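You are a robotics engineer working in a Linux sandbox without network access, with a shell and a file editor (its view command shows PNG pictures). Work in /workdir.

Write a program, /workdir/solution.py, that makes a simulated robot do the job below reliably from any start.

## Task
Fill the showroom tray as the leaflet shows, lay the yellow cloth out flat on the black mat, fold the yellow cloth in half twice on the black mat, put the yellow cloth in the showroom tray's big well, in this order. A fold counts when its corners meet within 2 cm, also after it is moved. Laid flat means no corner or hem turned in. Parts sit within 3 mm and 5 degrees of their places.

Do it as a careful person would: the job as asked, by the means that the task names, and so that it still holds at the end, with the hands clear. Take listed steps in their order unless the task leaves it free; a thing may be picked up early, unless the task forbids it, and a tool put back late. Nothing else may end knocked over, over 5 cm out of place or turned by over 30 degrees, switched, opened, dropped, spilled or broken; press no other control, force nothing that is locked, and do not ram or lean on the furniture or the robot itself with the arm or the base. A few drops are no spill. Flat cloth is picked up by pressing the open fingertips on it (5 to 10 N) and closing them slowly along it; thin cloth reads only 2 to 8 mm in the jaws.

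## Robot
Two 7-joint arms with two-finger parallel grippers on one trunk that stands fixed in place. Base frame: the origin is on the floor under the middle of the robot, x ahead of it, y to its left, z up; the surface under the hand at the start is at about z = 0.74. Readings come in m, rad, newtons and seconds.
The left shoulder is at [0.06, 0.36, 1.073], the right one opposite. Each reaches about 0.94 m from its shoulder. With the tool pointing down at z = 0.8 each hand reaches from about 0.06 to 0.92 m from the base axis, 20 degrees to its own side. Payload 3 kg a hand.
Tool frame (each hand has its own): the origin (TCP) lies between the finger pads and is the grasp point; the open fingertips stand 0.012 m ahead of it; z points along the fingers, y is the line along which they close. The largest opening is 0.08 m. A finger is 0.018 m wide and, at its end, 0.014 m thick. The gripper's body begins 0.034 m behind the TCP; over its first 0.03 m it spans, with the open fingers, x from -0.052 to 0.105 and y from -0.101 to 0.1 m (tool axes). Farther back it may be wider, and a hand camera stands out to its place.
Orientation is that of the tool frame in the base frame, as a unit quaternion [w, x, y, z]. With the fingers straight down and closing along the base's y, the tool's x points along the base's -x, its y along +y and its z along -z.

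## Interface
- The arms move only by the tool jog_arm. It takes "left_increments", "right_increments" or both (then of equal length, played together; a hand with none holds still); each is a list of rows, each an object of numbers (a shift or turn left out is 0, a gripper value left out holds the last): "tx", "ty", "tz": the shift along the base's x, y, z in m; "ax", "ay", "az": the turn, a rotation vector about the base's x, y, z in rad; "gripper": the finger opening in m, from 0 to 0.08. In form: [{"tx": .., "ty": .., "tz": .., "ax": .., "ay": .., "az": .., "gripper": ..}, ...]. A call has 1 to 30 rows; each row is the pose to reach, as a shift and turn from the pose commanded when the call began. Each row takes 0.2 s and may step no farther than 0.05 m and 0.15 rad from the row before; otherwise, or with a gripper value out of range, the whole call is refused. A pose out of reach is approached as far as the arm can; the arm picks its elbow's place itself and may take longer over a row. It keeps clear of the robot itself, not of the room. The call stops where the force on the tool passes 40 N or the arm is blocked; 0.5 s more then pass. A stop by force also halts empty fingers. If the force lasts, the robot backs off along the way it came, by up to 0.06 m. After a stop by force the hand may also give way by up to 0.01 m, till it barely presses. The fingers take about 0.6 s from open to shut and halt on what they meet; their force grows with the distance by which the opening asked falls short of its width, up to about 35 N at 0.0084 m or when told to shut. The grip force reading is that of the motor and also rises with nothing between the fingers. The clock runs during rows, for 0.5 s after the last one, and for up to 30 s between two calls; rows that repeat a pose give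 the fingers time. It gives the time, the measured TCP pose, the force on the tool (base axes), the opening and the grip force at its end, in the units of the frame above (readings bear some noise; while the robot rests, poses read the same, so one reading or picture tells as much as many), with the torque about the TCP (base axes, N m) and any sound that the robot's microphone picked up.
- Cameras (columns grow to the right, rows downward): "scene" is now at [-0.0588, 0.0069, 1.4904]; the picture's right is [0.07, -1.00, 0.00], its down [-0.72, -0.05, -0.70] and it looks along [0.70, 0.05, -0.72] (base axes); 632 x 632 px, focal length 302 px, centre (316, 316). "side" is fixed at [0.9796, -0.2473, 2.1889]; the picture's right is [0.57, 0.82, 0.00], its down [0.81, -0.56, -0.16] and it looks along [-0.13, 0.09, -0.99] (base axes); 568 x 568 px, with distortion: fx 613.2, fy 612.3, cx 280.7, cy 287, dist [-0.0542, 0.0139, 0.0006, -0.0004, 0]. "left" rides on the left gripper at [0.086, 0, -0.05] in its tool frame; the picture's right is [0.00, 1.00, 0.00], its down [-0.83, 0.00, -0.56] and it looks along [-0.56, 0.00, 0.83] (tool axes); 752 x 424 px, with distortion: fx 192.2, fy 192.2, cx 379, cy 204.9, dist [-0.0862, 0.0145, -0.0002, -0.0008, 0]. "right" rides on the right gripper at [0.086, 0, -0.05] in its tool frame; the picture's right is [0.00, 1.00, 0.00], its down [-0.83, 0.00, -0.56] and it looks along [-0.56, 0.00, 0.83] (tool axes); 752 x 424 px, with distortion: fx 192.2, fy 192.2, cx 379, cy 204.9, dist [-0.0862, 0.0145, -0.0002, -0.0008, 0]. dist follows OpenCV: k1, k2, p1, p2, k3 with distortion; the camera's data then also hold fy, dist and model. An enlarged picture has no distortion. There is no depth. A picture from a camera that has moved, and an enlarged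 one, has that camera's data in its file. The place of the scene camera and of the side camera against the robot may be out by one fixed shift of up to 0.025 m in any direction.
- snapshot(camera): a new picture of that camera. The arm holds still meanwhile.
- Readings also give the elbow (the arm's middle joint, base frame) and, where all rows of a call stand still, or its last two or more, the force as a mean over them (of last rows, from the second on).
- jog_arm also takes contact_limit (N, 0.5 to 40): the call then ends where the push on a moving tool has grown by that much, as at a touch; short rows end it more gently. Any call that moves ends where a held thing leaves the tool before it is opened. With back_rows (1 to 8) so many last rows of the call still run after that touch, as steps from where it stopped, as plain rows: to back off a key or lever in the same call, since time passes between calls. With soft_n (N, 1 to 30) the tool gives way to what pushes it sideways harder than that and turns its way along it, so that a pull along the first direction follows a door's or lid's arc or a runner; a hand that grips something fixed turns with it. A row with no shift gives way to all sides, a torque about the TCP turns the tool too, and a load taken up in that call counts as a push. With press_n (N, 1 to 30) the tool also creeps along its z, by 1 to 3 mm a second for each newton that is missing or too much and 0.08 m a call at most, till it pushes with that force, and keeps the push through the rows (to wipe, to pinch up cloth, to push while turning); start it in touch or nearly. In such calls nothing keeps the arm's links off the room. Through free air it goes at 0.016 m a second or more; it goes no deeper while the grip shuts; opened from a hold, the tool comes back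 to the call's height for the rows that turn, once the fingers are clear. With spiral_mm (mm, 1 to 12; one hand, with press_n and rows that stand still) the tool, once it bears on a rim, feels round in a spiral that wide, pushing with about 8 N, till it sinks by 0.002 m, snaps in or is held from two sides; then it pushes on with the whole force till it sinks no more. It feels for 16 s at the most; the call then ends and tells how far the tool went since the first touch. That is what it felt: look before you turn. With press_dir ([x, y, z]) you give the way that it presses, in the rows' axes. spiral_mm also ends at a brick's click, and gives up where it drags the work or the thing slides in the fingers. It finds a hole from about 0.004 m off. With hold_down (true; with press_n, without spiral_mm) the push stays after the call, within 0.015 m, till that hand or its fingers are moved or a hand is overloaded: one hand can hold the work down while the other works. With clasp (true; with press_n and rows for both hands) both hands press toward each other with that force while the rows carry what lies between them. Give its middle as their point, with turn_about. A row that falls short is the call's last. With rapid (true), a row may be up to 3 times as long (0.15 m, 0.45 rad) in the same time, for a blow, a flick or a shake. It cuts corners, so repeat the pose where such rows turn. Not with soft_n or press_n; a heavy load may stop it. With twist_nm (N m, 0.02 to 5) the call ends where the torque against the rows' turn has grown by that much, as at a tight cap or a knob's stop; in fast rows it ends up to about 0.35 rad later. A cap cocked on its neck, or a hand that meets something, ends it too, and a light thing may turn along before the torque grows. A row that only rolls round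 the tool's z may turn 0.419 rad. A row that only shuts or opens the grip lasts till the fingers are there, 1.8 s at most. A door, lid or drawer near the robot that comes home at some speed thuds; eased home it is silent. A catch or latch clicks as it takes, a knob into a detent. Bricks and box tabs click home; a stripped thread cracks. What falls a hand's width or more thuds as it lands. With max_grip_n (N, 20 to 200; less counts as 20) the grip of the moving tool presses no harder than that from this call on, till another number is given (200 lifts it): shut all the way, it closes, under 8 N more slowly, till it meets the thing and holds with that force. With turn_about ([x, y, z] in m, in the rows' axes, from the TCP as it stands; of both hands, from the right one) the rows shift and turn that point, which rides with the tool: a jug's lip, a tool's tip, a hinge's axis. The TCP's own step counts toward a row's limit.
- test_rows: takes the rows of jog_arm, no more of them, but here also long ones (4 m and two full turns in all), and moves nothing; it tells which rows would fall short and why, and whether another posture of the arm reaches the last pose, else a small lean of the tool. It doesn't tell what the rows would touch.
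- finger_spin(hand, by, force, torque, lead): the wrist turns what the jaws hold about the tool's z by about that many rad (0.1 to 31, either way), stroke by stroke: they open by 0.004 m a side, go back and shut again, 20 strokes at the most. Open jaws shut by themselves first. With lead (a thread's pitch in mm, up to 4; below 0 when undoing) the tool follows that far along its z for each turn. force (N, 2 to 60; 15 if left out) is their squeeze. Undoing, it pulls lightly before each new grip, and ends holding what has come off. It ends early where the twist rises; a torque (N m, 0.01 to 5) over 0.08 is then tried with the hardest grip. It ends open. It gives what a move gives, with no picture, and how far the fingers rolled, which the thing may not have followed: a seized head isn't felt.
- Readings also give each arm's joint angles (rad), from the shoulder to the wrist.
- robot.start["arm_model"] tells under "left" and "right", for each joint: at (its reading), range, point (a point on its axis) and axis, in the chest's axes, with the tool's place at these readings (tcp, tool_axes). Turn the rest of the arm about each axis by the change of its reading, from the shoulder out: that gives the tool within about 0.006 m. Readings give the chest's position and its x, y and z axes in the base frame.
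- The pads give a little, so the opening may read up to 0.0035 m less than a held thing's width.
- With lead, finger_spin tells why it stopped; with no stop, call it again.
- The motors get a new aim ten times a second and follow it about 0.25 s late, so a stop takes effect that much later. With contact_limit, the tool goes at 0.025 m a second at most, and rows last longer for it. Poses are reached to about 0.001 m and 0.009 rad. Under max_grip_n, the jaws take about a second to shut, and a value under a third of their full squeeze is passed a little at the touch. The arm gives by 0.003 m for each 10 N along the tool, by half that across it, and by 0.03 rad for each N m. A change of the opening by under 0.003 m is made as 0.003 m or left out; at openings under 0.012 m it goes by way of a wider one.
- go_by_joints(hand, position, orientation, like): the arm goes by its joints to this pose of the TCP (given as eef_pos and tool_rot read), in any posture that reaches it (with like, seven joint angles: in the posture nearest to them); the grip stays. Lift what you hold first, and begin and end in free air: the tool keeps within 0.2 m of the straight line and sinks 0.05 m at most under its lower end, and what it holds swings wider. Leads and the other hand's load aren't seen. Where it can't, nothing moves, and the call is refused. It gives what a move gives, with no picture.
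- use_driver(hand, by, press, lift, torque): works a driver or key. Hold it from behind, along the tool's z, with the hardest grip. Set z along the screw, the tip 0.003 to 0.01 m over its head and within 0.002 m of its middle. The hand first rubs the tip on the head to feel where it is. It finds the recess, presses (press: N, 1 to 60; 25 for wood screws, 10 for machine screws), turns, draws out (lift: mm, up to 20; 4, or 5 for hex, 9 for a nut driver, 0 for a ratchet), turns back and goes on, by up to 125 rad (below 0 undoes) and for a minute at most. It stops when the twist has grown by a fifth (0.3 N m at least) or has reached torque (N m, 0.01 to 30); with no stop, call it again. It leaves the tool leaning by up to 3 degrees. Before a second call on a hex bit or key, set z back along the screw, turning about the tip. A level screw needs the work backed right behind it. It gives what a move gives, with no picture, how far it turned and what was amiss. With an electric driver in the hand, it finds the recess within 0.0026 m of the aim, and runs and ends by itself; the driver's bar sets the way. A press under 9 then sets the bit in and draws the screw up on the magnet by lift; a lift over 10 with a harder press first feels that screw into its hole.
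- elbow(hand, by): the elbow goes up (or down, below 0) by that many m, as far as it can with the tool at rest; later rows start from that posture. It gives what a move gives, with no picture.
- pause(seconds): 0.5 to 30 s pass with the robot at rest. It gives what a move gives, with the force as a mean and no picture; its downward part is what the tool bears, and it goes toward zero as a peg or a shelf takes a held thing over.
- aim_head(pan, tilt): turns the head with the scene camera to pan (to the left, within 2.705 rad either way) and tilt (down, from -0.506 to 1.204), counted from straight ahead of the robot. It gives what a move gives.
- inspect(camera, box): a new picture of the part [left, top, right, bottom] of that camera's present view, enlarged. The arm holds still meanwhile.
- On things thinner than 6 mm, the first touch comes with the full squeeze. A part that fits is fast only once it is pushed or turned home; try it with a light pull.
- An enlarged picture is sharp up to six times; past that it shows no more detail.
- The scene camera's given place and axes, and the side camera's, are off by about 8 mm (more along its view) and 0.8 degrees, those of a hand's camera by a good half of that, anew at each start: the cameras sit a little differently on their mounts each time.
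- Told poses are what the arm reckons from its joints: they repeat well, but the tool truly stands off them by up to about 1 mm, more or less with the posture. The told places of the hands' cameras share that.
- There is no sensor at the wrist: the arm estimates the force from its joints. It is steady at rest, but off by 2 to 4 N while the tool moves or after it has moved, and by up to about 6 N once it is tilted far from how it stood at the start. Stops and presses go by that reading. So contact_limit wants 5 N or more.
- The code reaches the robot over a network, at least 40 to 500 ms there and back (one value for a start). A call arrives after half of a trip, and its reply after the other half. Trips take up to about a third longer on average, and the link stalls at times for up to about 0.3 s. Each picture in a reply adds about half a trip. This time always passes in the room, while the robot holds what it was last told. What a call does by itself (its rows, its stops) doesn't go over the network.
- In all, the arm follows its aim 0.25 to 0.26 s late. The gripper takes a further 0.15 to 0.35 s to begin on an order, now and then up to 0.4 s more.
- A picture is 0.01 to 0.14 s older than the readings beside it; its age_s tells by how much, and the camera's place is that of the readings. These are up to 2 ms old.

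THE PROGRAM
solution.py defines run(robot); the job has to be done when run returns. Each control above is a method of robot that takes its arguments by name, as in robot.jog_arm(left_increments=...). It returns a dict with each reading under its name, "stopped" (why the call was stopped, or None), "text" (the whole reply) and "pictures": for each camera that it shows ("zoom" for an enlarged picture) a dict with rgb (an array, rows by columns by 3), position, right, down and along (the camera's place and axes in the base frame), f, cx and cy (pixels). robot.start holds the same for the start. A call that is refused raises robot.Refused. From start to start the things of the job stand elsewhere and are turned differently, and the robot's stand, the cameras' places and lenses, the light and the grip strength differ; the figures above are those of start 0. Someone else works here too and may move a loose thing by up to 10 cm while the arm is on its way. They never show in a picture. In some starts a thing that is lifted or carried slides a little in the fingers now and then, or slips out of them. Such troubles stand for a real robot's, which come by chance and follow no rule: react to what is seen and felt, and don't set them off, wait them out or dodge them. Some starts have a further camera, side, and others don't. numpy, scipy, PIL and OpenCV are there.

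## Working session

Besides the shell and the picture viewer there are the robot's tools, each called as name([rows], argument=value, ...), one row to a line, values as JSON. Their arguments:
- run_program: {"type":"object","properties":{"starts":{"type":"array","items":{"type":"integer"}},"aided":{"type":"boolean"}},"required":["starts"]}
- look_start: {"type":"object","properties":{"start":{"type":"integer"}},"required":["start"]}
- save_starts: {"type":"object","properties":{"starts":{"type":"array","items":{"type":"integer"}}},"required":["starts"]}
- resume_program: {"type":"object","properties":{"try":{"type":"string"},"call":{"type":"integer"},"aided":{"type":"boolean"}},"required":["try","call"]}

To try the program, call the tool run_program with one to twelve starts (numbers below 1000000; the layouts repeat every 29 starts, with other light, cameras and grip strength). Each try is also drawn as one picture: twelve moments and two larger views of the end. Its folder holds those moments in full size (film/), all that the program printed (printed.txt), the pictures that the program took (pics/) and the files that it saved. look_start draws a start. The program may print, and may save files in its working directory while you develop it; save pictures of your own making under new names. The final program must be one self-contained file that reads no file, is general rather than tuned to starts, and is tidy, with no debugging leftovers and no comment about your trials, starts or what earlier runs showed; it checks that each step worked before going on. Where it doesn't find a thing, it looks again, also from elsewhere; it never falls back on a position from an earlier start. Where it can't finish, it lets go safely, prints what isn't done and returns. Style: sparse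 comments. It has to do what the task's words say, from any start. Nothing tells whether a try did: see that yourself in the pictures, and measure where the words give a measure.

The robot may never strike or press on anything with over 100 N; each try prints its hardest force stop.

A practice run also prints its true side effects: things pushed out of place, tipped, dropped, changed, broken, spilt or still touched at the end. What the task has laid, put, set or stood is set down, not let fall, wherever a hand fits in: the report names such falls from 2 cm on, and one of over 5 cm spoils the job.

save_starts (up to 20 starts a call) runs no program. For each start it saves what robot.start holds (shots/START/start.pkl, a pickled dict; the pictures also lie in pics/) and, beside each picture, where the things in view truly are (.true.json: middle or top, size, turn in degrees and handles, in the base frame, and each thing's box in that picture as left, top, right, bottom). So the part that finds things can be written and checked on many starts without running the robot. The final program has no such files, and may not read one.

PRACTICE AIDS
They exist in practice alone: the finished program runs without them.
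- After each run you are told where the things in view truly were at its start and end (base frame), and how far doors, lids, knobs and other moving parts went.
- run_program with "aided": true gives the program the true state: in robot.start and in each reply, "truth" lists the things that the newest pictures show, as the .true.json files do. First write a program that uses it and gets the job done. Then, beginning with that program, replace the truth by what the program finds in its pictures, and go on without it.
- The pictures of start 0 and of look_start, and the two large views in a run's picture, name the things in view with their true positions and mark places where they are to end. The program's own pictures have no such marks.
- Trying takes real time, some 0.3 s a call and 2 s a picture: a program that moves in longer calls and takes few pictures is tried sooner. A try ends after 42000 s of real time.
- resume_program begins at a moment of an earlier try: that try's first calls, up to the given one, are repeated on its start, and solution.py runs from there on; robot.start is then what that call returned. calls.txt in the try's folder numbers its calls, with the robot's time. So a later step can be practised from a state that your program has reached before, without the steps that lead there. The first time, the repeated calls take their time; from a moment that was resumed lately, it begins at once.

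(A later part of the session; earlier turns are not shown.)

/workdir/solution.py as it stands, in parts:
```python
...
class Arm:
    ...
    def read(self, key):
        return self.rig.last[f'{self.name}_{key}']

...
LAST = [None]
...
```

```bash
cd /workdir; sed -n 348,723p src/e_cloth.py; cat src/f_main.py
```

```text
class Folder(Hands):
    def __init__(self, room):
        super().__init__(room)
        self.where = room.mat.pos[:2]
        self.home, self.mat_corner = self.where - [0.03, 0.033], self.where - MAT.half[:2]
        self.rucks, self.missed, self.areas, self.uncurled = [], [], [], []
        self.folds = self.moves = self.lays = self.packets = 0
        self.over_edge = self.laid = self.folded = False
        self.chance = np.random.default_rng(0)

    # -- looking

    def view_of(self, spot):
        """A picture from straight above, clear of the fingers."""
        room, rig = self.room, self.rig
        arm = rig.left if spot[1] > room.tray.pos[1] + 0.2 else rig.right
        self.withdraw()
        room.park(rig.other(arm))
        yaw = arm.azimuth(spot) - 1.3 * (arm is rig.right)
        eye = at(spot - 0.1 * along(yaw), self.surface + 0.35)
        room.travel(arm, np.r_[eye - tool_rot([yaw, 0.6, 0]) @ LENS_PLACE, yaw, 0.6, 0], 0.08)
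        return arm.camera.zoom(cube(at(spot, self.surface), [0.24, 0.24, 0]))

    def look(self):
        room = self.room
        for self.where in (self.where, room.mat.pos[:2], self.bench, room.tray.pos[:2]):
            for _ in range(3):
                view = self.view_of(self.where)
                cloth = Outline(view, room.floor(self.where) + 0.004, self.where)
                room.fronts += front_edge(view, room.mat, room.table)
                if not cloth.found:
                    break
                off, self.where = norm(cloth.middle - self.where), cloth.middle
                if cloth.whole and off < 0.1:
                    break
            if cloth.found:
                note('look', cloth, self)
                return cloth
        raise Trouble('the cloth was not found')

    def hanging(self, middle, rise):
        """The length and the area of the cloth as it hangs from the hands, seen from the head."""
        points = lattice([middle[0]], middle[1] + np.arange(-0.2, 0.2, 0.004), self.surface + np.arange(rise, 0, -0.004))
        view = self.rig.head.zoom(points)
        mask = sample(tint(view, 'yellow'), view.project(points)).reshape(100, -1) > 0.5
        note('hanging', view)
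        return 0.004 * np.sum(mask.sum(0) > 10), 0.004 ** 2 * mask.sum()

    # -- laying it flat

    def pairs(self, cloth):
        """Ways to take two tips of the cloth: (merit, spots for the left and the right hand, side that they lie on)."""
        heap = cloth.area < 0.36 * SIDE ** 2
        for a, b in itertools.permutations(cloth.tips, 2):
            line, span = unit(a.pos - b.pos), norm(a.pos - b.pos)
            way = np.sign((cloth.middle - a.pos) @ perp(line))
            # A pinch at the very tip would crease the corner for good.
            spots = np.array([tip.pos + (0.025 if heap else 0.038) * tip.inward + 0.007 * way * perp(line) for tip in (a, b)])
            if norm(spots[0] - spots[1]) < 0.095 or abs(wrap(heading(spots[0] - spots[1]) - 1.75)) > 1.15:
                continue
            first, last = (a.index, b.index)[::-int(way)]
            between = cloth.stretch(first, last + len(cloth.points) * (last < first))
            notch = np.max((between - a.pos) @ perp(line) * way)
            spoilt = sum(norm(spot - other) < 0.035 for spot in spots for other in self.rucks + self.missed)
            hem = math.exp(-((len(between) * CELL - SIDE) / 0.035) ** 2) * (cloth.area > 0.4 * SIDE ** 2)
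            merit = a.merit + b.merit + (1 + hem) * math.sqrt(a.merit * b.merit) + (1 + 20 * heap) * min(span, SIDE) + 0.5 * hem - \
                25 * notch - 0.5 * (way > 0) - 0.4 * spoilt - 3 * (span > 0.3 and cloth.area > 0.7 * SIDE ** 2)
            yield merit + self.chance.normal(0, 0.2 * (len(self.areas) > 4)), spots, way

    def stance(self, spots):
        """Poses of both hands on these spots, back to back, if there are any."""
        line = spots[0] - spots[1]
        for skew in (0, -0.25, 0.25, -0.5, 0.5, -0.7, 0.7):
            yaw, room = heading(line) + skew, norm(line) * math.cos(skew)
            poses = {arm: self.toe(arm, spot, yaw + math.pi * (arm.side < 0), (0, -0.15, -0.3)[2 * (room < 0.19):])
                     for arm, spot in zip(self.rig.arms, spots)}
            if room > 0.094 and abs(wrap(yaw - 1.75)) < 1 and self.fits(poses):
                return poses
        return None

    def choose(self, cloth):
        """The best pair of tips, with the shift that first brings it within reach."""
        options = []
        for merit, spots, way in sorted(self.pairs(cloth), key=lambda pair: -pair[0])[:8]:
            toward = self.bench - spots.mean(0)
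            shifts = [size * unit(toward) for size in np.r_[0, np.arange(0.04, norm(toward) + 0.04, 0.03)]]
            shift = next((shift for shift in shifts if self.stance(spots + 0.7 * shift)), None)
            if shift is not None:
                options.append((merit - 0.5 * (1 + self.moves) ** 2 * shift.any(), spots, way, shift))
        return max(options, key=lambda option: option[0], default=None)

    def spread(self, cloth):
        """Take two tips, pull the cloth taut between them and lay it out."""
        rig, arms, choice = self.rig, self.rig.arms, self.choose(cloth)
        if choice is None or len(self.areas) > 1 and max(self.areas[-2:] + [cloth.area]) < 0.5 * SIDE ** 2:
            return self.fetch(cloth)
        merit, spots, way, shift = choice
        note('pair', round(merit, 2), *spots, way, shift)
        if shift.any():
            return self.move(cloth, shift)
        if not self.pinch(self.stance(spots), toward=cloth.middle):
            return self.missed.extend(spots)
        middle, grips = self.grips(arms)

        def apart(width, spacing):
            return {arm: (arm.side * spacing / 2 * LEFT, np.array([arm.side * QUARTER, -0.3 * (width < 0.19), 0]))
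                    for arm in arms}

        width = 2 * norm(grips[rig.left][0]) - 0.003
        self.areas.append(cloth.area)
        self.where, self.rucks, self.missed, self.uncurled, self.moves = self.bench, [], [], [], 0
        if not (self.carry(grips, middle, 0.12, speed=0.15) and self.carry(apart(width, width), self.bench, 0.3) and
                self.carry(apart(width, 0.36), self.bench, 0.3, speed=0.025, contact_limit=5)):
            return None
        width = 2 * norm(self.grips(arms)[1][rig.left][0]) - 0.008
        length, area = self.hanging(self.bench, 0.3)
        note('taut', round(width, 3), round(length, 3), round(area / SIDE ** 2, 2))
        grips = apart(width, width)
        # Held by a whole hem, it is let go over the table's edge, where the pinched rucks fall open.
        self.over_edge = not self.over_edge and way < 0 and 0.18 < width < SIDE and area > 0.66 * SIDE ** 2 and length > 0.18
        if self.over_edge:
            end, way, tilt = np.array([self.room.front - 0.03, self.home[1]]), -AHEAD, 0.6
            self.lays += 1
        else:
            ends = [np.array([self.room.front + ahead, self.bench[1] + max(0, width / 2 - 0.13)]) for ahead in np.arange(0.3, 0.23, -0.01)]
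            end, way, tilt = next((end for end in ends if self.fits(self.held(grips, end, 0.009))), ends[-1]), AHEAD, 0
            self.rucks = [end + offset for offset, _ in grips.values()]
        self.where = end - 0.11 * way
        if self.lay(grips, end, way, np.clip(length, 0.21, 0.25), tilt):
            self.let_go(arms)
        return None

    def move(self, cloth, shift):
        """Draw the whole cloth along by its leading side."""
        self.moves += 1
        if self.moves < 6 and self.slide(*cloth.foothold(unit(shift)), shift):
            self.where, self.rucks = cloth.middle + shift, [ruck + shift for ruck in self.rucks]
        else:
            self.fetch(cloth)

    def fetch(self, cloth):
        """Lift the cloth by one tip, so that its folds fall open, and lay it out where both hands get at it."""
        tips = [(tip.merit, tip.pos + 0.038 * tip.inward) for tip in cloth.tips] + [(0, cloth.middle)]
        tips.sort(key=lambda tip: sum(norm(tip[1] - other) < 0.03 for other in self.missed) - tip[0])
        arms = self.rig.arms[::1 if cloth.middle[1] > self.bench[1] - 0.08 else -1]
        for (_, spot), arm, turn in itertools.product(tips, arms, (0, 0.8, 1.6, 2.4)):
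            square = heading(spot - cloth.middle) + turn
            pose = self.toe(arm, spot, square, (0, 0.3, 0.6))
            if pose is not None:
                pose[2] += self.room.floor(spot) - self.room.table
            if self.fits({arm: pose}):
                break
        else:
            raise Trouble('the cloth is out of reach')
        note('fetch', arm.name, spot)
        if not self.pinch({arm: pose}, toward=cloth.middle):
            return self.missed.append(spot)
        middle, grips = self.grips([arm])
        end = np.array([self.room.front + 0.13, self.bench[1] + 0.185 + 0.035 * arm.side])
        upright = {arm: (0 * end, arm.angles * [1, 0, 0])}
        upright[arm][1][0] = arm.azimuth(end) + arm.side * np.clip(arm.side * (arm.angles[0] - arm.azimuth(middle)), 1, 4)
        self.where, self.rucks, self.missed, self.areas, self.moves = end - 0.18 * LEFT, [end], [], [], 0
        if self.carry(grips, middle, 0.2, speed=0.12) and self.carry(grips, end - 0.37 * LEFT, 0.38, speed=0.15) and \
                self.lay(upright, end, LEFT, 0.33, 0):
            self.let_go([arm])
        return None

    def uncurl(self, cloth, k):
        """Plough a corner open that is curled in on top, and bend its crease the other way with a half pinch."""
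        self.moves = 0
        for _ in range(3):
            nook = cloth.against_square()[1][k]
            for pitch, arm, side in itertools.product((0, 0.15, 0.3), self.rig.arms, (1, -1)):
                start, end = ({arm: self.toe(arm, nook.pos - inside * nook.out, heading(side * perp(nook.out)), [pitch])}
                              for inside in (0.069, 0.019))
                if self.fits(start) and self.fits(end):
                    if self.approach(start, 0.024) and self.land(start, 4):
                        arm.go(*[moved(arm.pose, far * nook.out, up) for far, up in PLOUGH], speed=0.02)
                        self.press([arm], [0.024] * 6)
                        self.press([arm], (0.021, 0.017, 0.014, 0.014, 0.014))
                        self.rise([arm], 0.06)
                    return
            self.move(cloth, -0.06 * AHEAD)
            cloth = self.look()

    # -- folding

    def fold_once(self, cloth):
        """Lift the flat cloth by the middles of its side hems, and lay it down doubled."""
        across, spots = cloth.across, {}
        for arm, middle in zip(self.rig.arms, (cloth.corners[2:].mean(0), cloth.corners[:2].mean(0))):
            spot = cloth.edge_point(arm.side * across, middle) - arm.side * 0.008 * across
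            spots[arm] = spot + perp(across) * ((middle - spot) @ perp(across))
        nearer = unit(np.minimum(self.mat_corner - (0.02, 0.03) - cloth.points.min(0), (0, -0.01)))
        for far in np.arange(0, 0.1, 0.005):
            poses = {arm: self.toe(arm, spot + far * nearer, heading(arm.side * across), (0, -0.15, -0.3, -0.35))
                     for arm, spot in spots.items()}
            if self.fits(poses):
                break
        if far:
            return self.move(cloth, (far + 0.008) * nearer)
        if not self.pinch(poses):
            return None
        middle, grips = self.grips(poses)
        square, brink = self.turned(grips, QUARTER - heading(across)), self.room.front - 0.035 - self.home[0]
        self.where = self.home
        self.over_edge = self.laid = self.folded = self.moves = False
        # Drawn up over the table's edge, the two layers lie down without a tuck.
        if self.carry(grips, middle, 0.145, speed=0.12) and \
                self.follow(square, self.home, AHEAD, (brink, 0.145, 0), (brink, 0.05, 0.15), (-0.04, 0.022, 0.3), (0, 0.009, 0.3)):
            self.rig.pause(1.5)
            self.take_end(square)
        return None

    def take_end(self, grips):
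        """Lay the strip with its left corners over the table's edge, and bring the right hand round to those."""
        room, (left, right), way = self.room, self.rig.arms, along(QUARTER / 2)
        corner = np.array([room.front - 0.032, max(0.08, room.tray.pos[1] + 0.395)])
        end = corner + 0.122 * way - SIDE / 2 * perp(way)
        for share in np.linspace(0, 1, 4):
            slant = self.turned(grips, share * heading(way))
            slant[left] = slant[left][0] * (1 - 0.04 * share), np.array([QUARTER, -SPLAY, 0])
            if not self.carry(slant, (1 - share) * (self.home - 0.07 * AHEAD) + share * (end - 0.25 * way), 0.14, speed=0.1):
                return
        self.where = end - SIDE / 4 * way
        if not self.follow(slant, end, way, (-0.13, 0.095, 0.1), (-0.035, 0.03, 0.15), (0, 0.011, 0.1)):
            return
        self.let_go([right])
        over = self.held({right: (0 * way, CLAMP)}, corner - [0, 0.065], 0.16)[right]
        right.go(level(right.pose, over[2]), over)
        for _ in range(2):
            strip = Outline(right.camera.zoom(cube(at(corner + 0.05 * AHEAD, self.surface), [0.07, 0.1, 0])), self.surface, corner)
            if not strip.found:
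                break
            a, b = (strip.edge_point(side * LEFT, np.array([room.front + 0.004, corner[1]])) for side in (1, -1))
            corner = (a + b) / 2 + perp(a - b) / 2 + 0.004 * LEFT
            note('corner', LAST[0], corner, corner)
            if self.clamp(np.array([room.front - 0.006, corner[1]])):
                middle, grips = self.hoist([left, right], 0.26)
                return grips and self.fold_again(grips, corner - middle, -perp(way))
        self.let_go([left])

    def lying_corner(self, arm, near, outward):
        """The corner on the mat that lies farthest out this way, and how far from it another layer's corner shows."""
        grid = mesh(near - 0.05, near + 0.05, CELL)
        points = np.dstack([grid, np.full(grid.shape[:2], self.surface + 0.002)])
        view = arm.camera.zoom(points)
        cloth = grid[ndimage.binary_opening(sample(tint(view, 'yellow'), view.project(points)) > 0.5)]
        out = cloth @ outward
        corner = cloth[out > out.max() - 0.006].mean(0) + 0.004 * outward if len(cloth) else near
        note('corner', view, near, corner)
        strip = Outline(view, self.surface + 0.002, near)
        tips = [tip for tip in strip.points[strip.bends(8, 0.8)] if view.sees(view.project(at(tip, strip.z)), 15)] if strip.found else []
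        return corner, max((norm(tip - corner) for tip in tips if norm(tip - corner) < 0.045), default=0)

    def fold_again(self, grips, corner, length):
        """Draw the hanging strip's free end over the table's edge onto the mat, and bring the held end down onto it.

        The held corner's offset and the strip's lengthwise direction are those at which it was taken.
        """
        way, start = along(-0.33), np.maximum(self.mat_corner + [0.035, 0.14], 0.14)
        self.where = start + 0.07 * way
        if not self.follow(self.turned(grips, heading(way) - heading(length)), start, way, (-0.135, 0.26, 0), (-0.135, 0.035, 0),
                           (0.08, 0.035, 0), (0.175, 0.12, 0), (0.115, 0.117, 0)):
            return
        (left, _), (right, split) = (self.lying_corner(arm, start + 0.025 * way + arm.side * SIDE / 4 * perp(way),
                                                       unit(arm.side * perp(way) - way)) for arm in grips)
        way = unit(way - 2 * perp(unit(left - right)))
        turn = heading(way) - heading(length) + 0.06
        note('turn', heading(way), corner, 'split', round(split * 1000))
        end = right + 0.002 * perp(way) - rot_z(turn)[:2, :2] @ (corner + 0.003 * LEFT)
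        if self.follow(self.turned(grips, turn), end, way, (0.027, 0.045, -0.1), (0.009, 0.016, -0.15)):
            self.unclamp(grips, -along(turn))
            self.folds, self.packets = 2 * (split < 0.018 + 0.003 * self.packets), self.packets + 1

    def shove(self, cloth, by):
        """Push the packet this much nearer to the table's edge; the fingers lean over its fold, so that it can't buckle."""
        arm, way = self.rig.left, unit(cloth.ahead + AHEAD)
        spot = cloth.edge_point(way, cloth.middle - 0.01 * LEFT) + 0.03 * way
        poses = {arm: self.toe(arm, spot, max(-0.4, arm.azimuth(spot) - 0.25), [0.65])}
        if self.fits(poses) and self.approach(poses, 0.07) and self.land(poses, 4):
            start = raised(arm.pose, 0.0015)
            arm.go(start, moved(start, -(by / way[0] + 0.034) * way), speed=0.03)
            note('shoved', self)
            arm.go(raised(arm.pose, 0.004), moved(arm.pose, 0.03 * way, 0.008), speed=0.03)
            self.where = cloth.middle - by * way

    def loose_corner(self, cloth):
        """Where the packet's four corners would be if they didn't droop over the table's edge."""
        hem = cloth.edge_point(-LEFT, np.maximum(cloth.corners[0] + 0.015 * AHEAD, (self.room.front + 0.004, -1)))
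        way = unit(hem - cloth.corners[1] - 0.1 * unit(cloth.corners[2] - cloth.corners[3]))
        return hem + way * ((cloth.corners[3] - hem) @ way)

    def stow(self, cloth, corner):
        """Take the packet by its four corners where they overhang, and lay it out in the big well."""
        room, arm, way = self.room, self.rig.right, along(self.room.tray.yaw + 0.72)
        spot = np.minimum(corner + 0.031 * unit(cloth.corners[2] - corner), (room.front - 0.006, 1))
        grips = {arm: (0 * way, np.array([heading(way) - QUARTER, max(heading(cloth.middle - spot) - SPLAY, -0.2), 0]))}
        note('stow', spot, grips[arm][1])
        if self.approach(self.held({arm: (0 * way, CLAMP)}, spot - WAY_IN[0][:2], 0.1), 0.08) and self.clamp(spot) and \
                self.hoist([arm], 0.21, min(0, 0.17 - spot[1]))[1]:
            self.where = room.tray.pos[:2]
            if self.follow(grips, self.where, way, (-0.11, 0.21, 0), (-0.11, 0.18, 0), (-0.07, 0.148, 0.1),
                           (0.027, 0.045, 0.2), (0.052, 0.02, 0.2)):
                self.unclamp([arm], way, 0.006)

    # -- the whole

    @staticmethod
    def measures(cloth, side, short, long, dent, bulge):
        """Whether the cloth lies as a neat square of this size."""
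        return side - short < cloth.sides.min() and cloth.sides.max() < side + long and cloth.dent < dent and cloth.bulge < bulge

    def corners_meet(self, cloth, k, limit):
        """Whether a slanting look at the packet's corner k shows the top layer's corner close to those under it."""
        corner, out = at(cloth.corners[k], cloth.z), unit(cloth.corners[k] - cloth.corners[k - 2])
        target = corner - at(0.017 * out, 0)
        if not self.room.aim(cloth.arm, target, [target + at(far * out, 0.17) for far in (0.15, 0.11, 0.07)]):
            return False
        top = top_corner(cloth.arm.camera.zoom(cube(target, [0.04, 0.04, 0.01])), corner, out)
        rim = cloth.points[np.linalg.norm(cloth.points - corner[:2], axis=1) < 0.03]
        gap = max(((rim - top) @ along(heading(out) + turn)).max() for turn in np.linspace(-0.6, 0.6, 7))
        note('meet', gap)
        return gap < limit + 0.0015 * self.packets

    def on_mat(self, cloth):
        return self.room.off_mat(cloth.points).max() < 0.008 * bool(self.folds)

    def in_well(self, cloth):
        tray = self.room.tray
        return rim_distance((cloth.points - tray.pos[:2]) @ tray.rot[:2, :2], (0.087, 0.089), 0).max() < 0.01

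    def finish(self):
        for _ in range(100):
            cloth = self.look()
            if self.folds == 2 and self.measures(cloth, SIDE / 2, 0.025 + 0.018 * self.folded, 0.018, 0.008, 0.016 + 0.007 * self.folded):
                if self.in_well(cloth) and self.corners_meet(cloth, 2, 0.0185):
                    return
                self.folded = self.folded or self.on_mat(cloth) and self.corners_meet(cloth, 0, 0.024)
                if self.folded and self.moves < 5 and self.room.off_mat(cloth.middle) < 0.03:
                    corner = self.loose_corner(cloth)
                    short = min(PACKET_OVER + corner[0], cloth.middle[0] - 0.04) - self.room.front
                    self.moves += 1
                    if short < 0.012:
                        self.stow(cloth, corner)
                    else:
                        self.shove(cloth, short + 0.01 * (self.moves > 2))
                    continue
            self.work_on(cloth)
        raise Trouble('the cloth would not come right')

    def work_on(self, cloth):
        """The next step with a cloth that is no neat packet."""
        inset, nooks = cloth.against_square()
        # A big tuck mostly falls open when the cloth is laid again, so it is only worked on if it stays.
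        lays = np.clip(self.lays, 1, 3)
        out = inset < 0.011 + 0.003 * lays and max(nook.flaw for nook in nooks) < 0.03 + 0.012 * lays and \
            cloth.area > SIDE ** 2 and abs(heading(cloth.ahead)) < 0.3
        # A corner that has been handled much keeps some waves.
        turned = [k for k, nook in enumerate(nooks) if nook.flaw > 0.0225 + 0.0005 * self.lays + 0.002 * (k in self.uncurled)]
        curled = [k for k in turned if k not in self.uncurled]
        flat = out and inset < 0.009 and not turned
        self.folds, self.laid = 0, flat and (self.laid or self.on_mat(cloth))
        if self.laid:
            self.fold_once(cloth)
        elif self.room.off_tray(cloth.points).min() < 0:
            self.fetch(cloth)
        elif cloth.points[:, 0].min() < self.room.front + 0.004:
            self.move(cloth, max(0.06, self.home[0] + SIDE / 2 - cloth.edge_point(AHEAD)[0]) * AHEAD)
        elif out and curled:
            self.uncurled.append(curled[0])
            self.uncurl(cloth, curled[0])
        elif flat:
            self.move(cloth, self.mat_corner + 0.012 - cloth.points.min(0))
        else:
            self.spread(cloth)


# ---------------------------------------------------------------- the job

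def fill_tray(room):
    room.find_tray()
    room.find_leaflet()
    missing = room.survey(STOCK)
    if missing:
        raise Trouble('not all parts were found')
    room.calibrate()
    room.find_mat()
    Filler(room).fill()


def fold_cloth(room):
    Folder(room).finish()


def clear_hands(room):
    """Set down whatever is still held, and take both hands up and away."""
    for arm in room.rig.arms:
        if arm.opening == 0:
            arm.go(level(arm.pose, room.table + TIP), speed=0.025, contact_limit=7)
            arm.grip(min(arm.width + 0.012, 0.08))
        if arm.pos[2] < room.table + 0.15:
            arm.go(level(arm.pose, room.table + 0.16), speed=0.1)
    for arm in room.rig.arms * bool(room.tray):
        room.park(arm)


def run(robot):
    room = Room(Rig(robot))
    left = ['fill the showroom tray', 'lay the cloth flat, fold it twice and put it in the big well']
    try:
        for step in (fill_tray, fold_cloth):
            step(room)
            left.pop(0)
    except (Trouble, robot.Refused) as trouble:
        print(f"Not done: {'; '.join(left)} ({trouble})")
    clear_hands(room)
```

```bash
cd /workdir; sed -n '/TRAY FILLED/,$p' runs/121_start242/log.txt | grep -E "LOOK|MEET|uncurl|fold_once|split|fetch [lr]" | sed -E 's/ at \[[^]]*\]//; s/diag \[[^]]*\] //; s/\| open [0-9.]+ //' | cut -c1-200 | head -100
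```

```text
652 LOOK f0 30% sides [ 63 221  64 235] dent 30 bulge 46 short 112 flaws [] gaps [ 93 125 148 100 218  60] top 0.819
696 LOOK f0 33% sides [ 63 270  51 253] dent 13 bulge 61 short 95 flaws [] gaps [ 34 235 135 177 267 144] top 0.79
746 LOOK f0 56% sides [ 70 313 260 250] dent 25 bulge 15 short 131 flaws [] gaps [266 250 166 218 347 111] top 0.779
797 LOOK f0 56% sides [ 94 295 199 261] dent 18 bulge 18 short 116 flaws [] gaps [161 255  92 268 179 315] top 0.778
858 LOOK f0 43% sides [161 307 190 117] dent 23 bulge 28 short 7 flaws [] gaps [193 148 100 255 249  82] top 0.763
916 LOOK f0 33% sides [116 264  37 273] dent 11 bulge 50 short 2 flaws [] gaps [195  48 116 245 225  87] top 0.771
966 LOOK f0 34% sides [131 250  42 302] dent 28 bulge 53 short 66 flaws [] gaps [199  77 103 255 268 129] top 0.778
966   fetch left [ 0.7662 -0.0757]
1003 LOOK f0 28% sides [ 19 294  52 275] dent 22 bulge 69 short 29 flaws [] gaps [142 105 175 127 246 106] top 0.782
1066 LOOK f0 43% sides [ 45 299  65 297] dent 11 bulge 122 short 18 flaws [] gaps [246 121  74 238 280  52] top 0.766
1091 LOOK f0 52% sides [ 35 307 181 258] dent 4 bulge 54 short 95 flaws [] gaps [247 124  67 215 273  82] top 0.767
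1140 LOOK f0 59% sides [191 276 205 186] dent 45 bulge 17 short 83 flaws [] gaps [227 159 227 112 327 175] top 0.766
1192 LOOK f0 42% sides [126 203 153 203] dent 4 bulge 18 short 133 flaws [] gaps [104 156 161  56 210  62] top 0.779
1237 LOOK f0 37% sides [ 49 313  21 316] dent 1 bulge 95 short 117 flaws [] gaps [121 219 223  65 267  60] top 0.77
1285 LOOK f0 35% sides [185 183  74 319] dent 37 bulge 18 short 116 flaws [] gaps [163 201 235 194 314  56] top 0.762
1285   fetch left [ 0.656  -0.0833]
1287 LOOK f0 35% sides [133 200  83 319] dent 38 bulge 53 short 116 flaws [] gaps [163 201 235 194 314  56] top 0.762
1287   fetch left [0.8063 0.1207]
1329 LOOK f0 39% sides [ 74 315  15 334] dent 8 bulge 79 short 12 flaws [] gaps [194 211 232 130 331  66] top 0.779
1380 LOOK f0 66% sides [209 266 175 247] dent 32 bulge 15 short 76 flaws [] gaps [216 149 242 195 342 208] top 0.774
1429 LOOK f0 69% sides [177 244 189 262] dent 1 bulge 14 short 81 flaws [] gaps [241 199 258 199 338 299] top 0.758
1448 LOOK f0 98% sides [268 240 257 264] dent 0 bulge 17 short 22 flaws [22, 20, 65, 8] gaps [240 255 261 267 380 342] top 0.761 [[825, 142, 741], [827, 382, 751], [576, 429, 743], [559, 169, 745]]
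1499 LOOK f0 83% sides [223 276 212 250] dent 7 bulge 16 short 47 flaws [] gaps [249 193 262 185 341 293] top 0.755
1553 LOOK f0 83% sides [201 272 254 247] dent 14 bulge 12 short 57 flaws [] gaps [236 242 258 173 349 288] top 0.77
1553   fetch left [ 0.8005 -0.0773]
1598 LOOK f0 50% sides [ 72 261  87 277] dent 0 bulge 65 short 123 flaws [] gaps [164  81 224 150  88 304] top 0.784
1649 LOOK f0 47% sides [163 163 237 224] dent 13 bulge 21 short 114 flaws [] gaps [223 227 181 126  59 297] top 0.774
1699 LOOK f0 63% sides [226 261 173 227] dent 29 bulge 6 short 96 flaws [] gaps [224 207 249 112 310 247] top 0.768
1752 LOOK f0 75% sides [191 272 195 266] dent 3 bulge 8 short 71 flaws [] gaps [257 211 269 207 339 332] top 0.753
1771 LOOK f0 102% sides [267 274 261 261] dent 1 bulge 10 short 7 flaws [24, 11, 26, 18] gaps [257 260 261 254 379 350] top 0.76 [[565, 439, 743], [573, 183, 760], [832, 170, 749], [819, 431, 742]]
1771  > uncurl
1797 LOOK f0 104% sides [274 272 260 266] dent 1 bulge 9 short 4 flaws [14, 11, 22, 17] gaps [266 267 269 260 380 371] top 0.752 [[559, 434, 743], [557, 168, 747], [824, 162, 749], [819, 431, 743]]
1812 LOOK f0 103% sides [266 277 257 270] dent 2 bulge 13 short 6 flaws [11, 10, 26, 17] gaps [266 261 262 258 378 363] top 0.751 [[568, 445, 743], [571, 179, 751], [832, 175, 747], [826, 437, 742]]
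1812  > uncurl
1839 LOOK f0 104% sides [267 278 263 269] dent 3 bulge 13 short 5 flaws [10, 9, 25, 16] gaps [266 263 263 258 378 364] top 0.751 [[578, 455, 743], [581, 189, 751], [844, 186, 748], [836, 449, 743]]
1839  > fold_once
1866 LOOK f0 103% sides [268 277 261 266] dent 4 bulge 11 short 5 flaws [9, 9, 24, 19] gaps [265 266 269 263 379 373] top 0.751 [[549, 420, 742], [552, 155, 750], [818, 153, 749], [812, 422, 743]]
1866  > fold_once
1961   turn -0.3995183002677896 [-0.061  -0.0346] split 17
1992 LOOK f2 28% sides [140 144 134 140] dent 3 bulge 5 short 2 flaws [] gaps [11  5  7  4  8 10] top 0.769 [[582, 240, 751], [578, 233, 743], [576, 237, 746], [579, 237, 752]]
2000 MEET 15 true 11
2030 LOOK f2 26% sides [137 141 126 134] dent 1 bulge 6 short 135 flaws [] gaps [23 19  6  4  7 24] top 0.77 [[487, 260, 744], [497, 255, 724], [484, 257, 738], [484, 257, 744]]
2054 LOOK f2 26% sides [133 142 127 135] dent 0 bulge 5 short 135 flaws [] gaps [24 19  8  4  9 25] top 0.769 [[480, 262, 737], [495, 256, 719], [479, 259, 729], [478, 259, 737]]
2126 LOOK f2 26% sides [138 137 132 127] dent 2 bulge 6 short 135 flaws [] gaps [21 21  6  4  6 20] top 0.77 [[699, -174, 750], [692, -191, 761], [702, -174, 755], [702, -177, 750]]
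2130 MEET 23 true 21
2130   fetch right [ 0.5956 -0.1981]
2179 LOOK f0 39% sides [155 204 100 269] dent 21 bulge 10 short 98 flaws [] gaps [186  87 179 131 199 222] top 0.774
2246 LOOK f0 51% sides [217 292 185 113] dent 17 bulge 25 short 80 flaws [] gaps [231  50 201 191 277 180] top 0.788
2294 LOOK f0 66% sides [190 264 135 265] dent 5 bulge 22 short 89 flaws [] gaps [248 188 263 193 333 298] top 0.765
2315 LOOK f0 101% sides [272 261 241 270] dent 4 bulge 24 short 24 flaws [15, 16, 60, 8] gaps [248 243 270 270 386 340] top 0.762 [[845, 182, 743], [794, 424, 754], [551, 432, 745], [576, 163, 743]]
2366 LOOK f0 88% sides [230 270 229 264] dent 4 bulge 15 short 31 flaws [] gaps [252 204 262 192 351 295] top 0.754
2429 LOOK f0 83% sides [250 261 204 249] dent 22 bulge 17 short 42 flaws [] gaps [247 184 247 246 350 300] top 0.766
2475 LOOK f0 65% sides [176 261 118 264] dent 5 bulge 38 short 86 flaws [] gaps [248 142 251 203 307 295] top 0.771
2494 LOOK f0 97% sides [259 257 217 260] dent 5 bulge 37 short 33 flaws [10, 30, 95, 32] gaps [253 212 248 249 336 345] top 0.768 [[579, 178, 753], [560, 430, 743], [771, 453, 743], [826, 211, 755]]
2548 LOOK f0 85% sides [210 274 221 270] dent 7 bulge 14 short 45 flaws [] gaps [249 185 265 184 327 305] top 0.764
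2609 LOOK f0 52% sides [138 273  97 274] dent 1 bulge 18 short 133 flaws [] gaps [257 108 265 108 293 272] top 0.77
2664 LOOK f0 71% sides [197 266 187 264] dent 15 bulge 12 short 81 flaws [] gaps [264 134 262 133 303 287] top 0.764
2717 LOOK f0 75% sides [190 270 188 267] dent 0 bulge 11 short 72 flaws [] gaps [256 199 266 208 342 320] top 0.755
2738 LOOK f0 103% sides [266 269 262 267] dent 2 bulge 12 short 5 flaws [9, 21, 14, 20] gaps [261 261 265 256 376 362] top 0.755 [[566, 176, 755], [564, 437, 743], [825, 448, 743], [822, 183, 755]]
2738  > fold_once
2764 LOOK f0 102% sides [265 271 258 266] dent 2 bulge 11 short 9 flaws [10, 18, 18, 21] gaps [264 256 266 257 377 362] top 0.755 [[554, 160, 754], [555, 424, 743], [811, 435, 743], [811, 169, 755]]
2817 LOOK f0 85% sides [207 275 221 277] dent 6 bulge 17 short 46 flaws [] gaps [255 183 264 171 324 303] top 0.765
2865 LOOK f0 75% sides [197 260 194 270] dent 4 bulge 11 short 74 flaws [] gaps [262 219 256 194 341 320] top 0.754
2885 LOOK f0 104% sides [273 262 268 270] dent 2 bulge 8 short 3 flaws [15, 19, 18, 7] gaps [261 261 265 267 374 371] top 0.757 [[831, 168, 743], [829, 429, 750], [568, 434, 757], [564, 169, 743]]
2885  > fold_once
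2911 LOOK f0 103% sides [260 261 265 276] dent 1 bulge 12 short 7 flaws [29, 22, 16, 10] gaps [263 260 260 256 375 360] top 0.757 [[818, 153, 741], [817, 416, 751], [557, 422, 757], [562, 162, 742]]
2911  > uncurl
2937 LOOK f0 102% sides [260 260 264 271] dent 1 bulge 13 short 8 flaws [31, 21, 17, 13] gaps [262 258 257 255 373 357] top 0.757 [[804, 140, 741], [803, 402, 751], [545, 408, 757], [549, 152, 741]]
2968 LOOK f0 101% sides [258 260 259 268] dent 4 bulge 15 short 8 flaws [33, 22, 19, 16] gaps [262 254 255 255 371 355] top 0.754 [[772, 61, 741], [750, 322, 751], [496, 308, 754], [517, 54, 741]]
2985 LOOK f0 102% sides [249 268 265 269] dent 2 bulge 13 short 9 flaws [32, 21, 21, 10] gaps [265 258 253 256 374 355] top 0.757 [[829, 56, 741], [826, 321, 750], [568, 324, 757], [573, 72, 741]]
3038 LOOK f0 88% sides [227 277 232 268] dent 6 bulge 9 short 42 flaws [] gaps [266 195 258 197 329 323] top 0.756
3087 LOOK f0 76% sides [195 266 192 268] dent 0 bulge 11 short 70 flaws [] gaps [259 203 266 205 343 322] top 0.751
3107 LOOK f0 104% sides [273 260 269 267] dent 1 bulge 14 short 4 flaws [10, 26, 11, 18] gaps [261 269 263 255 379 363] top 0.755 [[566, 173, 755], [562, 434, 743], [831, 443, 743], [821, 180, 751]]
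3107  > fold_once
3134 LOOK f0 103% sides [272 263 262 269] dent 1 bulge 11 short 6 flaws [8, 25, 15, 19] gaps [264 261 264 256 378 361] top 0.754 [[552, 152, 754], [552, 416, 743], [813, 425, 743], [808, 161, 751]]
3134  > fold_once
3225   turn -0.40908125129807527 [-0.0566 -0.0353] split 14
3255 LOOK f2 27% sides [137 140 125 138] dent 0 bulge 9 short 131 flaws [] gaps [16 13  6  9 13  8] top 0.767 [[580, 248, 743], [592, 252, 752], [580, 257, 753], [584, 253, 750]]
3263 MEET 42 true 16
3282 LOOK f0 30% sides [139 138 125 151] dent 1 bulge 22 short 14 flaws [] gaps [43 31 19  9 17 46] top 0.776
3335 LOOK f0 48% sides [186 113 183 207] dent 30 bulge 65 short 95 flaws [] gaps [131 192 182 106 123 232] top 0.771
3390 LOOK f0 47% sides [ 65 304 201 204] dent 8 bulge 42 short 129 flaws [] gaps [159 203 233 228  45 304] top 0.764
3390   fetch right [ 0.7916 -0.0951]
3445 LOOK f0 40% sides [196 261  87 177] dent 36 bulge 22 short 119 flaws [] gaps [103 143 181 220  75 188] top 0.767
3506 LOOK f0 69% sides [207 250 221 227] dent 31 bulge 12 short 59 flaws [] gaps [181 210 191 219 261 305] top 0.776
3554 LOOK f0 65% sides [180 246 224 211] dent 27 bulge 17 short 63 flaws [] gaps [187 230 153 211 301 250] top 0.773
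3602 LOOK f0 62% sides [181 243 203 233] dent 21 bulge 13 short 75 flaws [] gaps [176 237 165 169 302 213] top 0.777
3650 LOOK f0 77% sides [228 261 222 236] dent 14 bulge 11 short 53 flaws [] gaps [210 217 187 227 312 281] top 0.773
3703 LOOK f0 69% sides [198 232 201 263] dent 16 bulge 12 short 70 flaws [] gaps [174 260 176 186 320 234] top 0.766
3751 LOOK f0 71% sides [195 254 188 261] dent 4 bulge 14 short 74 flaws [] gaps [219 256 211 240 345 310] top 0.759
```

```bash
cd /workdir; cat dev/final.py; python3 dev/final.py; cat > dev/lint.py <<'E'
import ast, sys, re, collections
src=open('solution.py').read(); tree=ast.parse(src)
names=collections.Counter()
for n in ast.walk(tree):
    if isinstance(n,ast.Name) and isinstance(n.ctx,ast.Load): names[n.id]+=1
    if isinstance(n,ast.Attribute) and isinstance(n.ctx,ast.Load): names[n.attr]+=1
for n in ast.walk(tree):
    if isinstance(n,(ast.FunctionDef,ast.ClassDef)) and not names[n.name] and not n.name.startswith('__') and n.name!='run': print('unused def',n.name,n.lineno)
    if isinstance(n,ast.Attribute) and isinstance(n.ctx,ast.Store) and not names[n.attr]: print('unused attr',n.attr,n.lineno)
    if isinstance(n,(ast.Import,ast.ImportFrom)):
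        for a in n.names:
            if not names[(a.asname or a.name)]: print('unused import',a.name)
for n in tree.body:
    if isinstance(n,ast.Assign):
        for t in ast.walk(n):
            if isinstance(t,ast.Name) and isinstance(t.ctx,ast.Store) and not names[t.id]: print('unused global',t.id,t.lineno)
import builtins
glob={t.id for n in tree.body if isinstance(n,ast.Assign) for t in ast.walk(n) if isinstance(t,ast.Name) and isinstance(t.ctx,ast.Store)}|{n.name for n in tree.body if isinstance(n,(ast.FunctionDef,ast.ClassDef))}|{(a.asname or a.name) for n in tree.body if isinstance(n,(ast.Import,ast.ImportFrom)) for a in n.names}|set(dir(builtins))
def funcs(body):
    for n in body:
        if isinstance(n,ast.FunctionDef): yield n
        if isinstance(n,ast.ClassDef): yield from funcs(n.body)
for f in funcs(tree.body):
    st={};ld=set()
    for n in ast.walk(f):
        if isinstance(n,ast.Name):
            if isinstance(n.ctx,ast.Store): st[n.id]=n.lineno
            else: ld.add(n.id)
        if isinstance(n,ast.arg): st[n.arg]=n.lineno
        if isinstance(n,ast.FunctionDef) and n is not f: st[n.name]=n.lineno
        if isinstance(n,ast.ExceptHandler) and n.name: st[n.name]=n.lineno
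        if isinstance(n,ast.AugAssign) and isinstance(n.target,ast.Name): pass
    for k,l in st.items():
        if k not in ld and k not in('_','self'): print('unused local',f.name,k,l)
    for k in ld:
        if k not in st and k not in glob: print('UNDEFINED',f.name,k)
for i,l in enumerate(src.splitlines(),1):
    if re.search(r'note\(|truth|LAST|print\(|open\(|imwrite|\.save\(',l): print(i,l)
print(len(src.splitlines()),'lines; longest',max(map(len,src.splitlines())))
E
python3 dev/lint.py
```

```text
"""Build the final solution.py from src, without the practice notes."""
import glob, re, py_compile
text = ''.join(open(f).read() for f in sorted(glob.glob('/workdir/src/*.py')))
lines = [l for l in text.split('\n') if not re.match(r"\s*note\('", l)]
open('/workdir/solution.py', 'w').write('\n'.join(lines))
py_compile.compile('/workdir/solution.py', doraise=True)
print(len(lines), 'lines')
2384 lines
unused local find_tray count 651
unused local spread merit 2072
173         self.rig.note(reply)
189         self.note(robot.start)
194     def note(self, reply):
204         return self.note(self.robot.jog_arm(**{f'{a.name}_increments': r for a, r in rows.items()}, **options))
207         self.note(self.robot.pause(seconds=seconds))
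213                 self.note(self.robot.elbow(hand=arm.name, by=0.25))
2382         print(f"Not done: {'; '.join(left)} ({trouble})")
2383 lines; longest 139
```

```bash
cd /workdir; sed -n 645,655p solution.py; for r in runs/119_* runs/120_* runs/121_*; do echo -n "$(basename $r): "; grep -h MEET $r/log.txt | awk '{printf "%s/%s ", $3, $5}'; echo -n " looks "; grep -c LOOK $r/log.txt; done; ls runs/121_start242 | head -20; ls runs/121_start242 | grep -i meet
```

```text
def find_tray(view, table, kind):
    """The tray, from the row of four coloured pockets."""
    spots = {}
    for colour in ORDER:
        count, _, stats, centres = cv2.connectedComponentsWithStats((tint(view, colour) > 0.5).astype(np.uint8))
        centres = centres[1:][stats[1:, cv2.CC_STAT_AREA] >= 12]
        if not len(centres):
            return None
        spots[colour] = view.on_plane(centres, table + TRAY_FLOOR)[:, :2]
119_start194: 18/17 19/19  looks 14
119_start195: 25/20 5/16  looks 7
119_start196: 17/20 21/22  looks 11
119_start197: 11/15 14/15  looks 11
119_start198: 18/26 6/28  looks 7
119_start199: 18/18 11/13  looks 28
119_start200: 12/10 11/9  looks 12
119_start201: 11/8 17/13 7/8  looks 19
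120_start202: 20/19 16/13  looks 13
120_start203: 18/16 18/16  looks 17
120_start204: 19/17 18/20  looks 14
120_start205: 27/19  looks 45
120_start206: 11/11 9/11  looks 8
120_start207:  looks 45
120_start208: 12/7 6/13  looks 8
120_start209: 15/12 12/15  looks 8
120_start210: 13/9 6/11  looks 11
120_start211: 16/13 5/15  looks 10
120_start212: 16/15 9/18  looks 8
120_start213: 22/18 5/6  looks 22
121_start214: 14/17 5/14  looks 19
121_start215: 16/14 7/11  looks 8
121_start216: 33/20 15/10 7/10  looks 24
121_start217: 24/17 4/14  looks 10
121_start218: 14/12 15/12  looks 22
121_start219: 24/18 5/11  looks 9
121_start220: 17/12 2/11  looks 12
121_start221: 13/11 5/15  looks 12
121_start222: 17/15 5/12  looks 11
121_start234: 34/27 18/13 19/16  looks 61
121_start236: 21/16 25/21 11/17 26/18  looks 70
121_start242: 15/11 23/21 42/16  looks 70
base.pkl
calls.txt
film
film.png
log.txt
pics
printed.txt
sheet.png
solution.py
views.pkl
```

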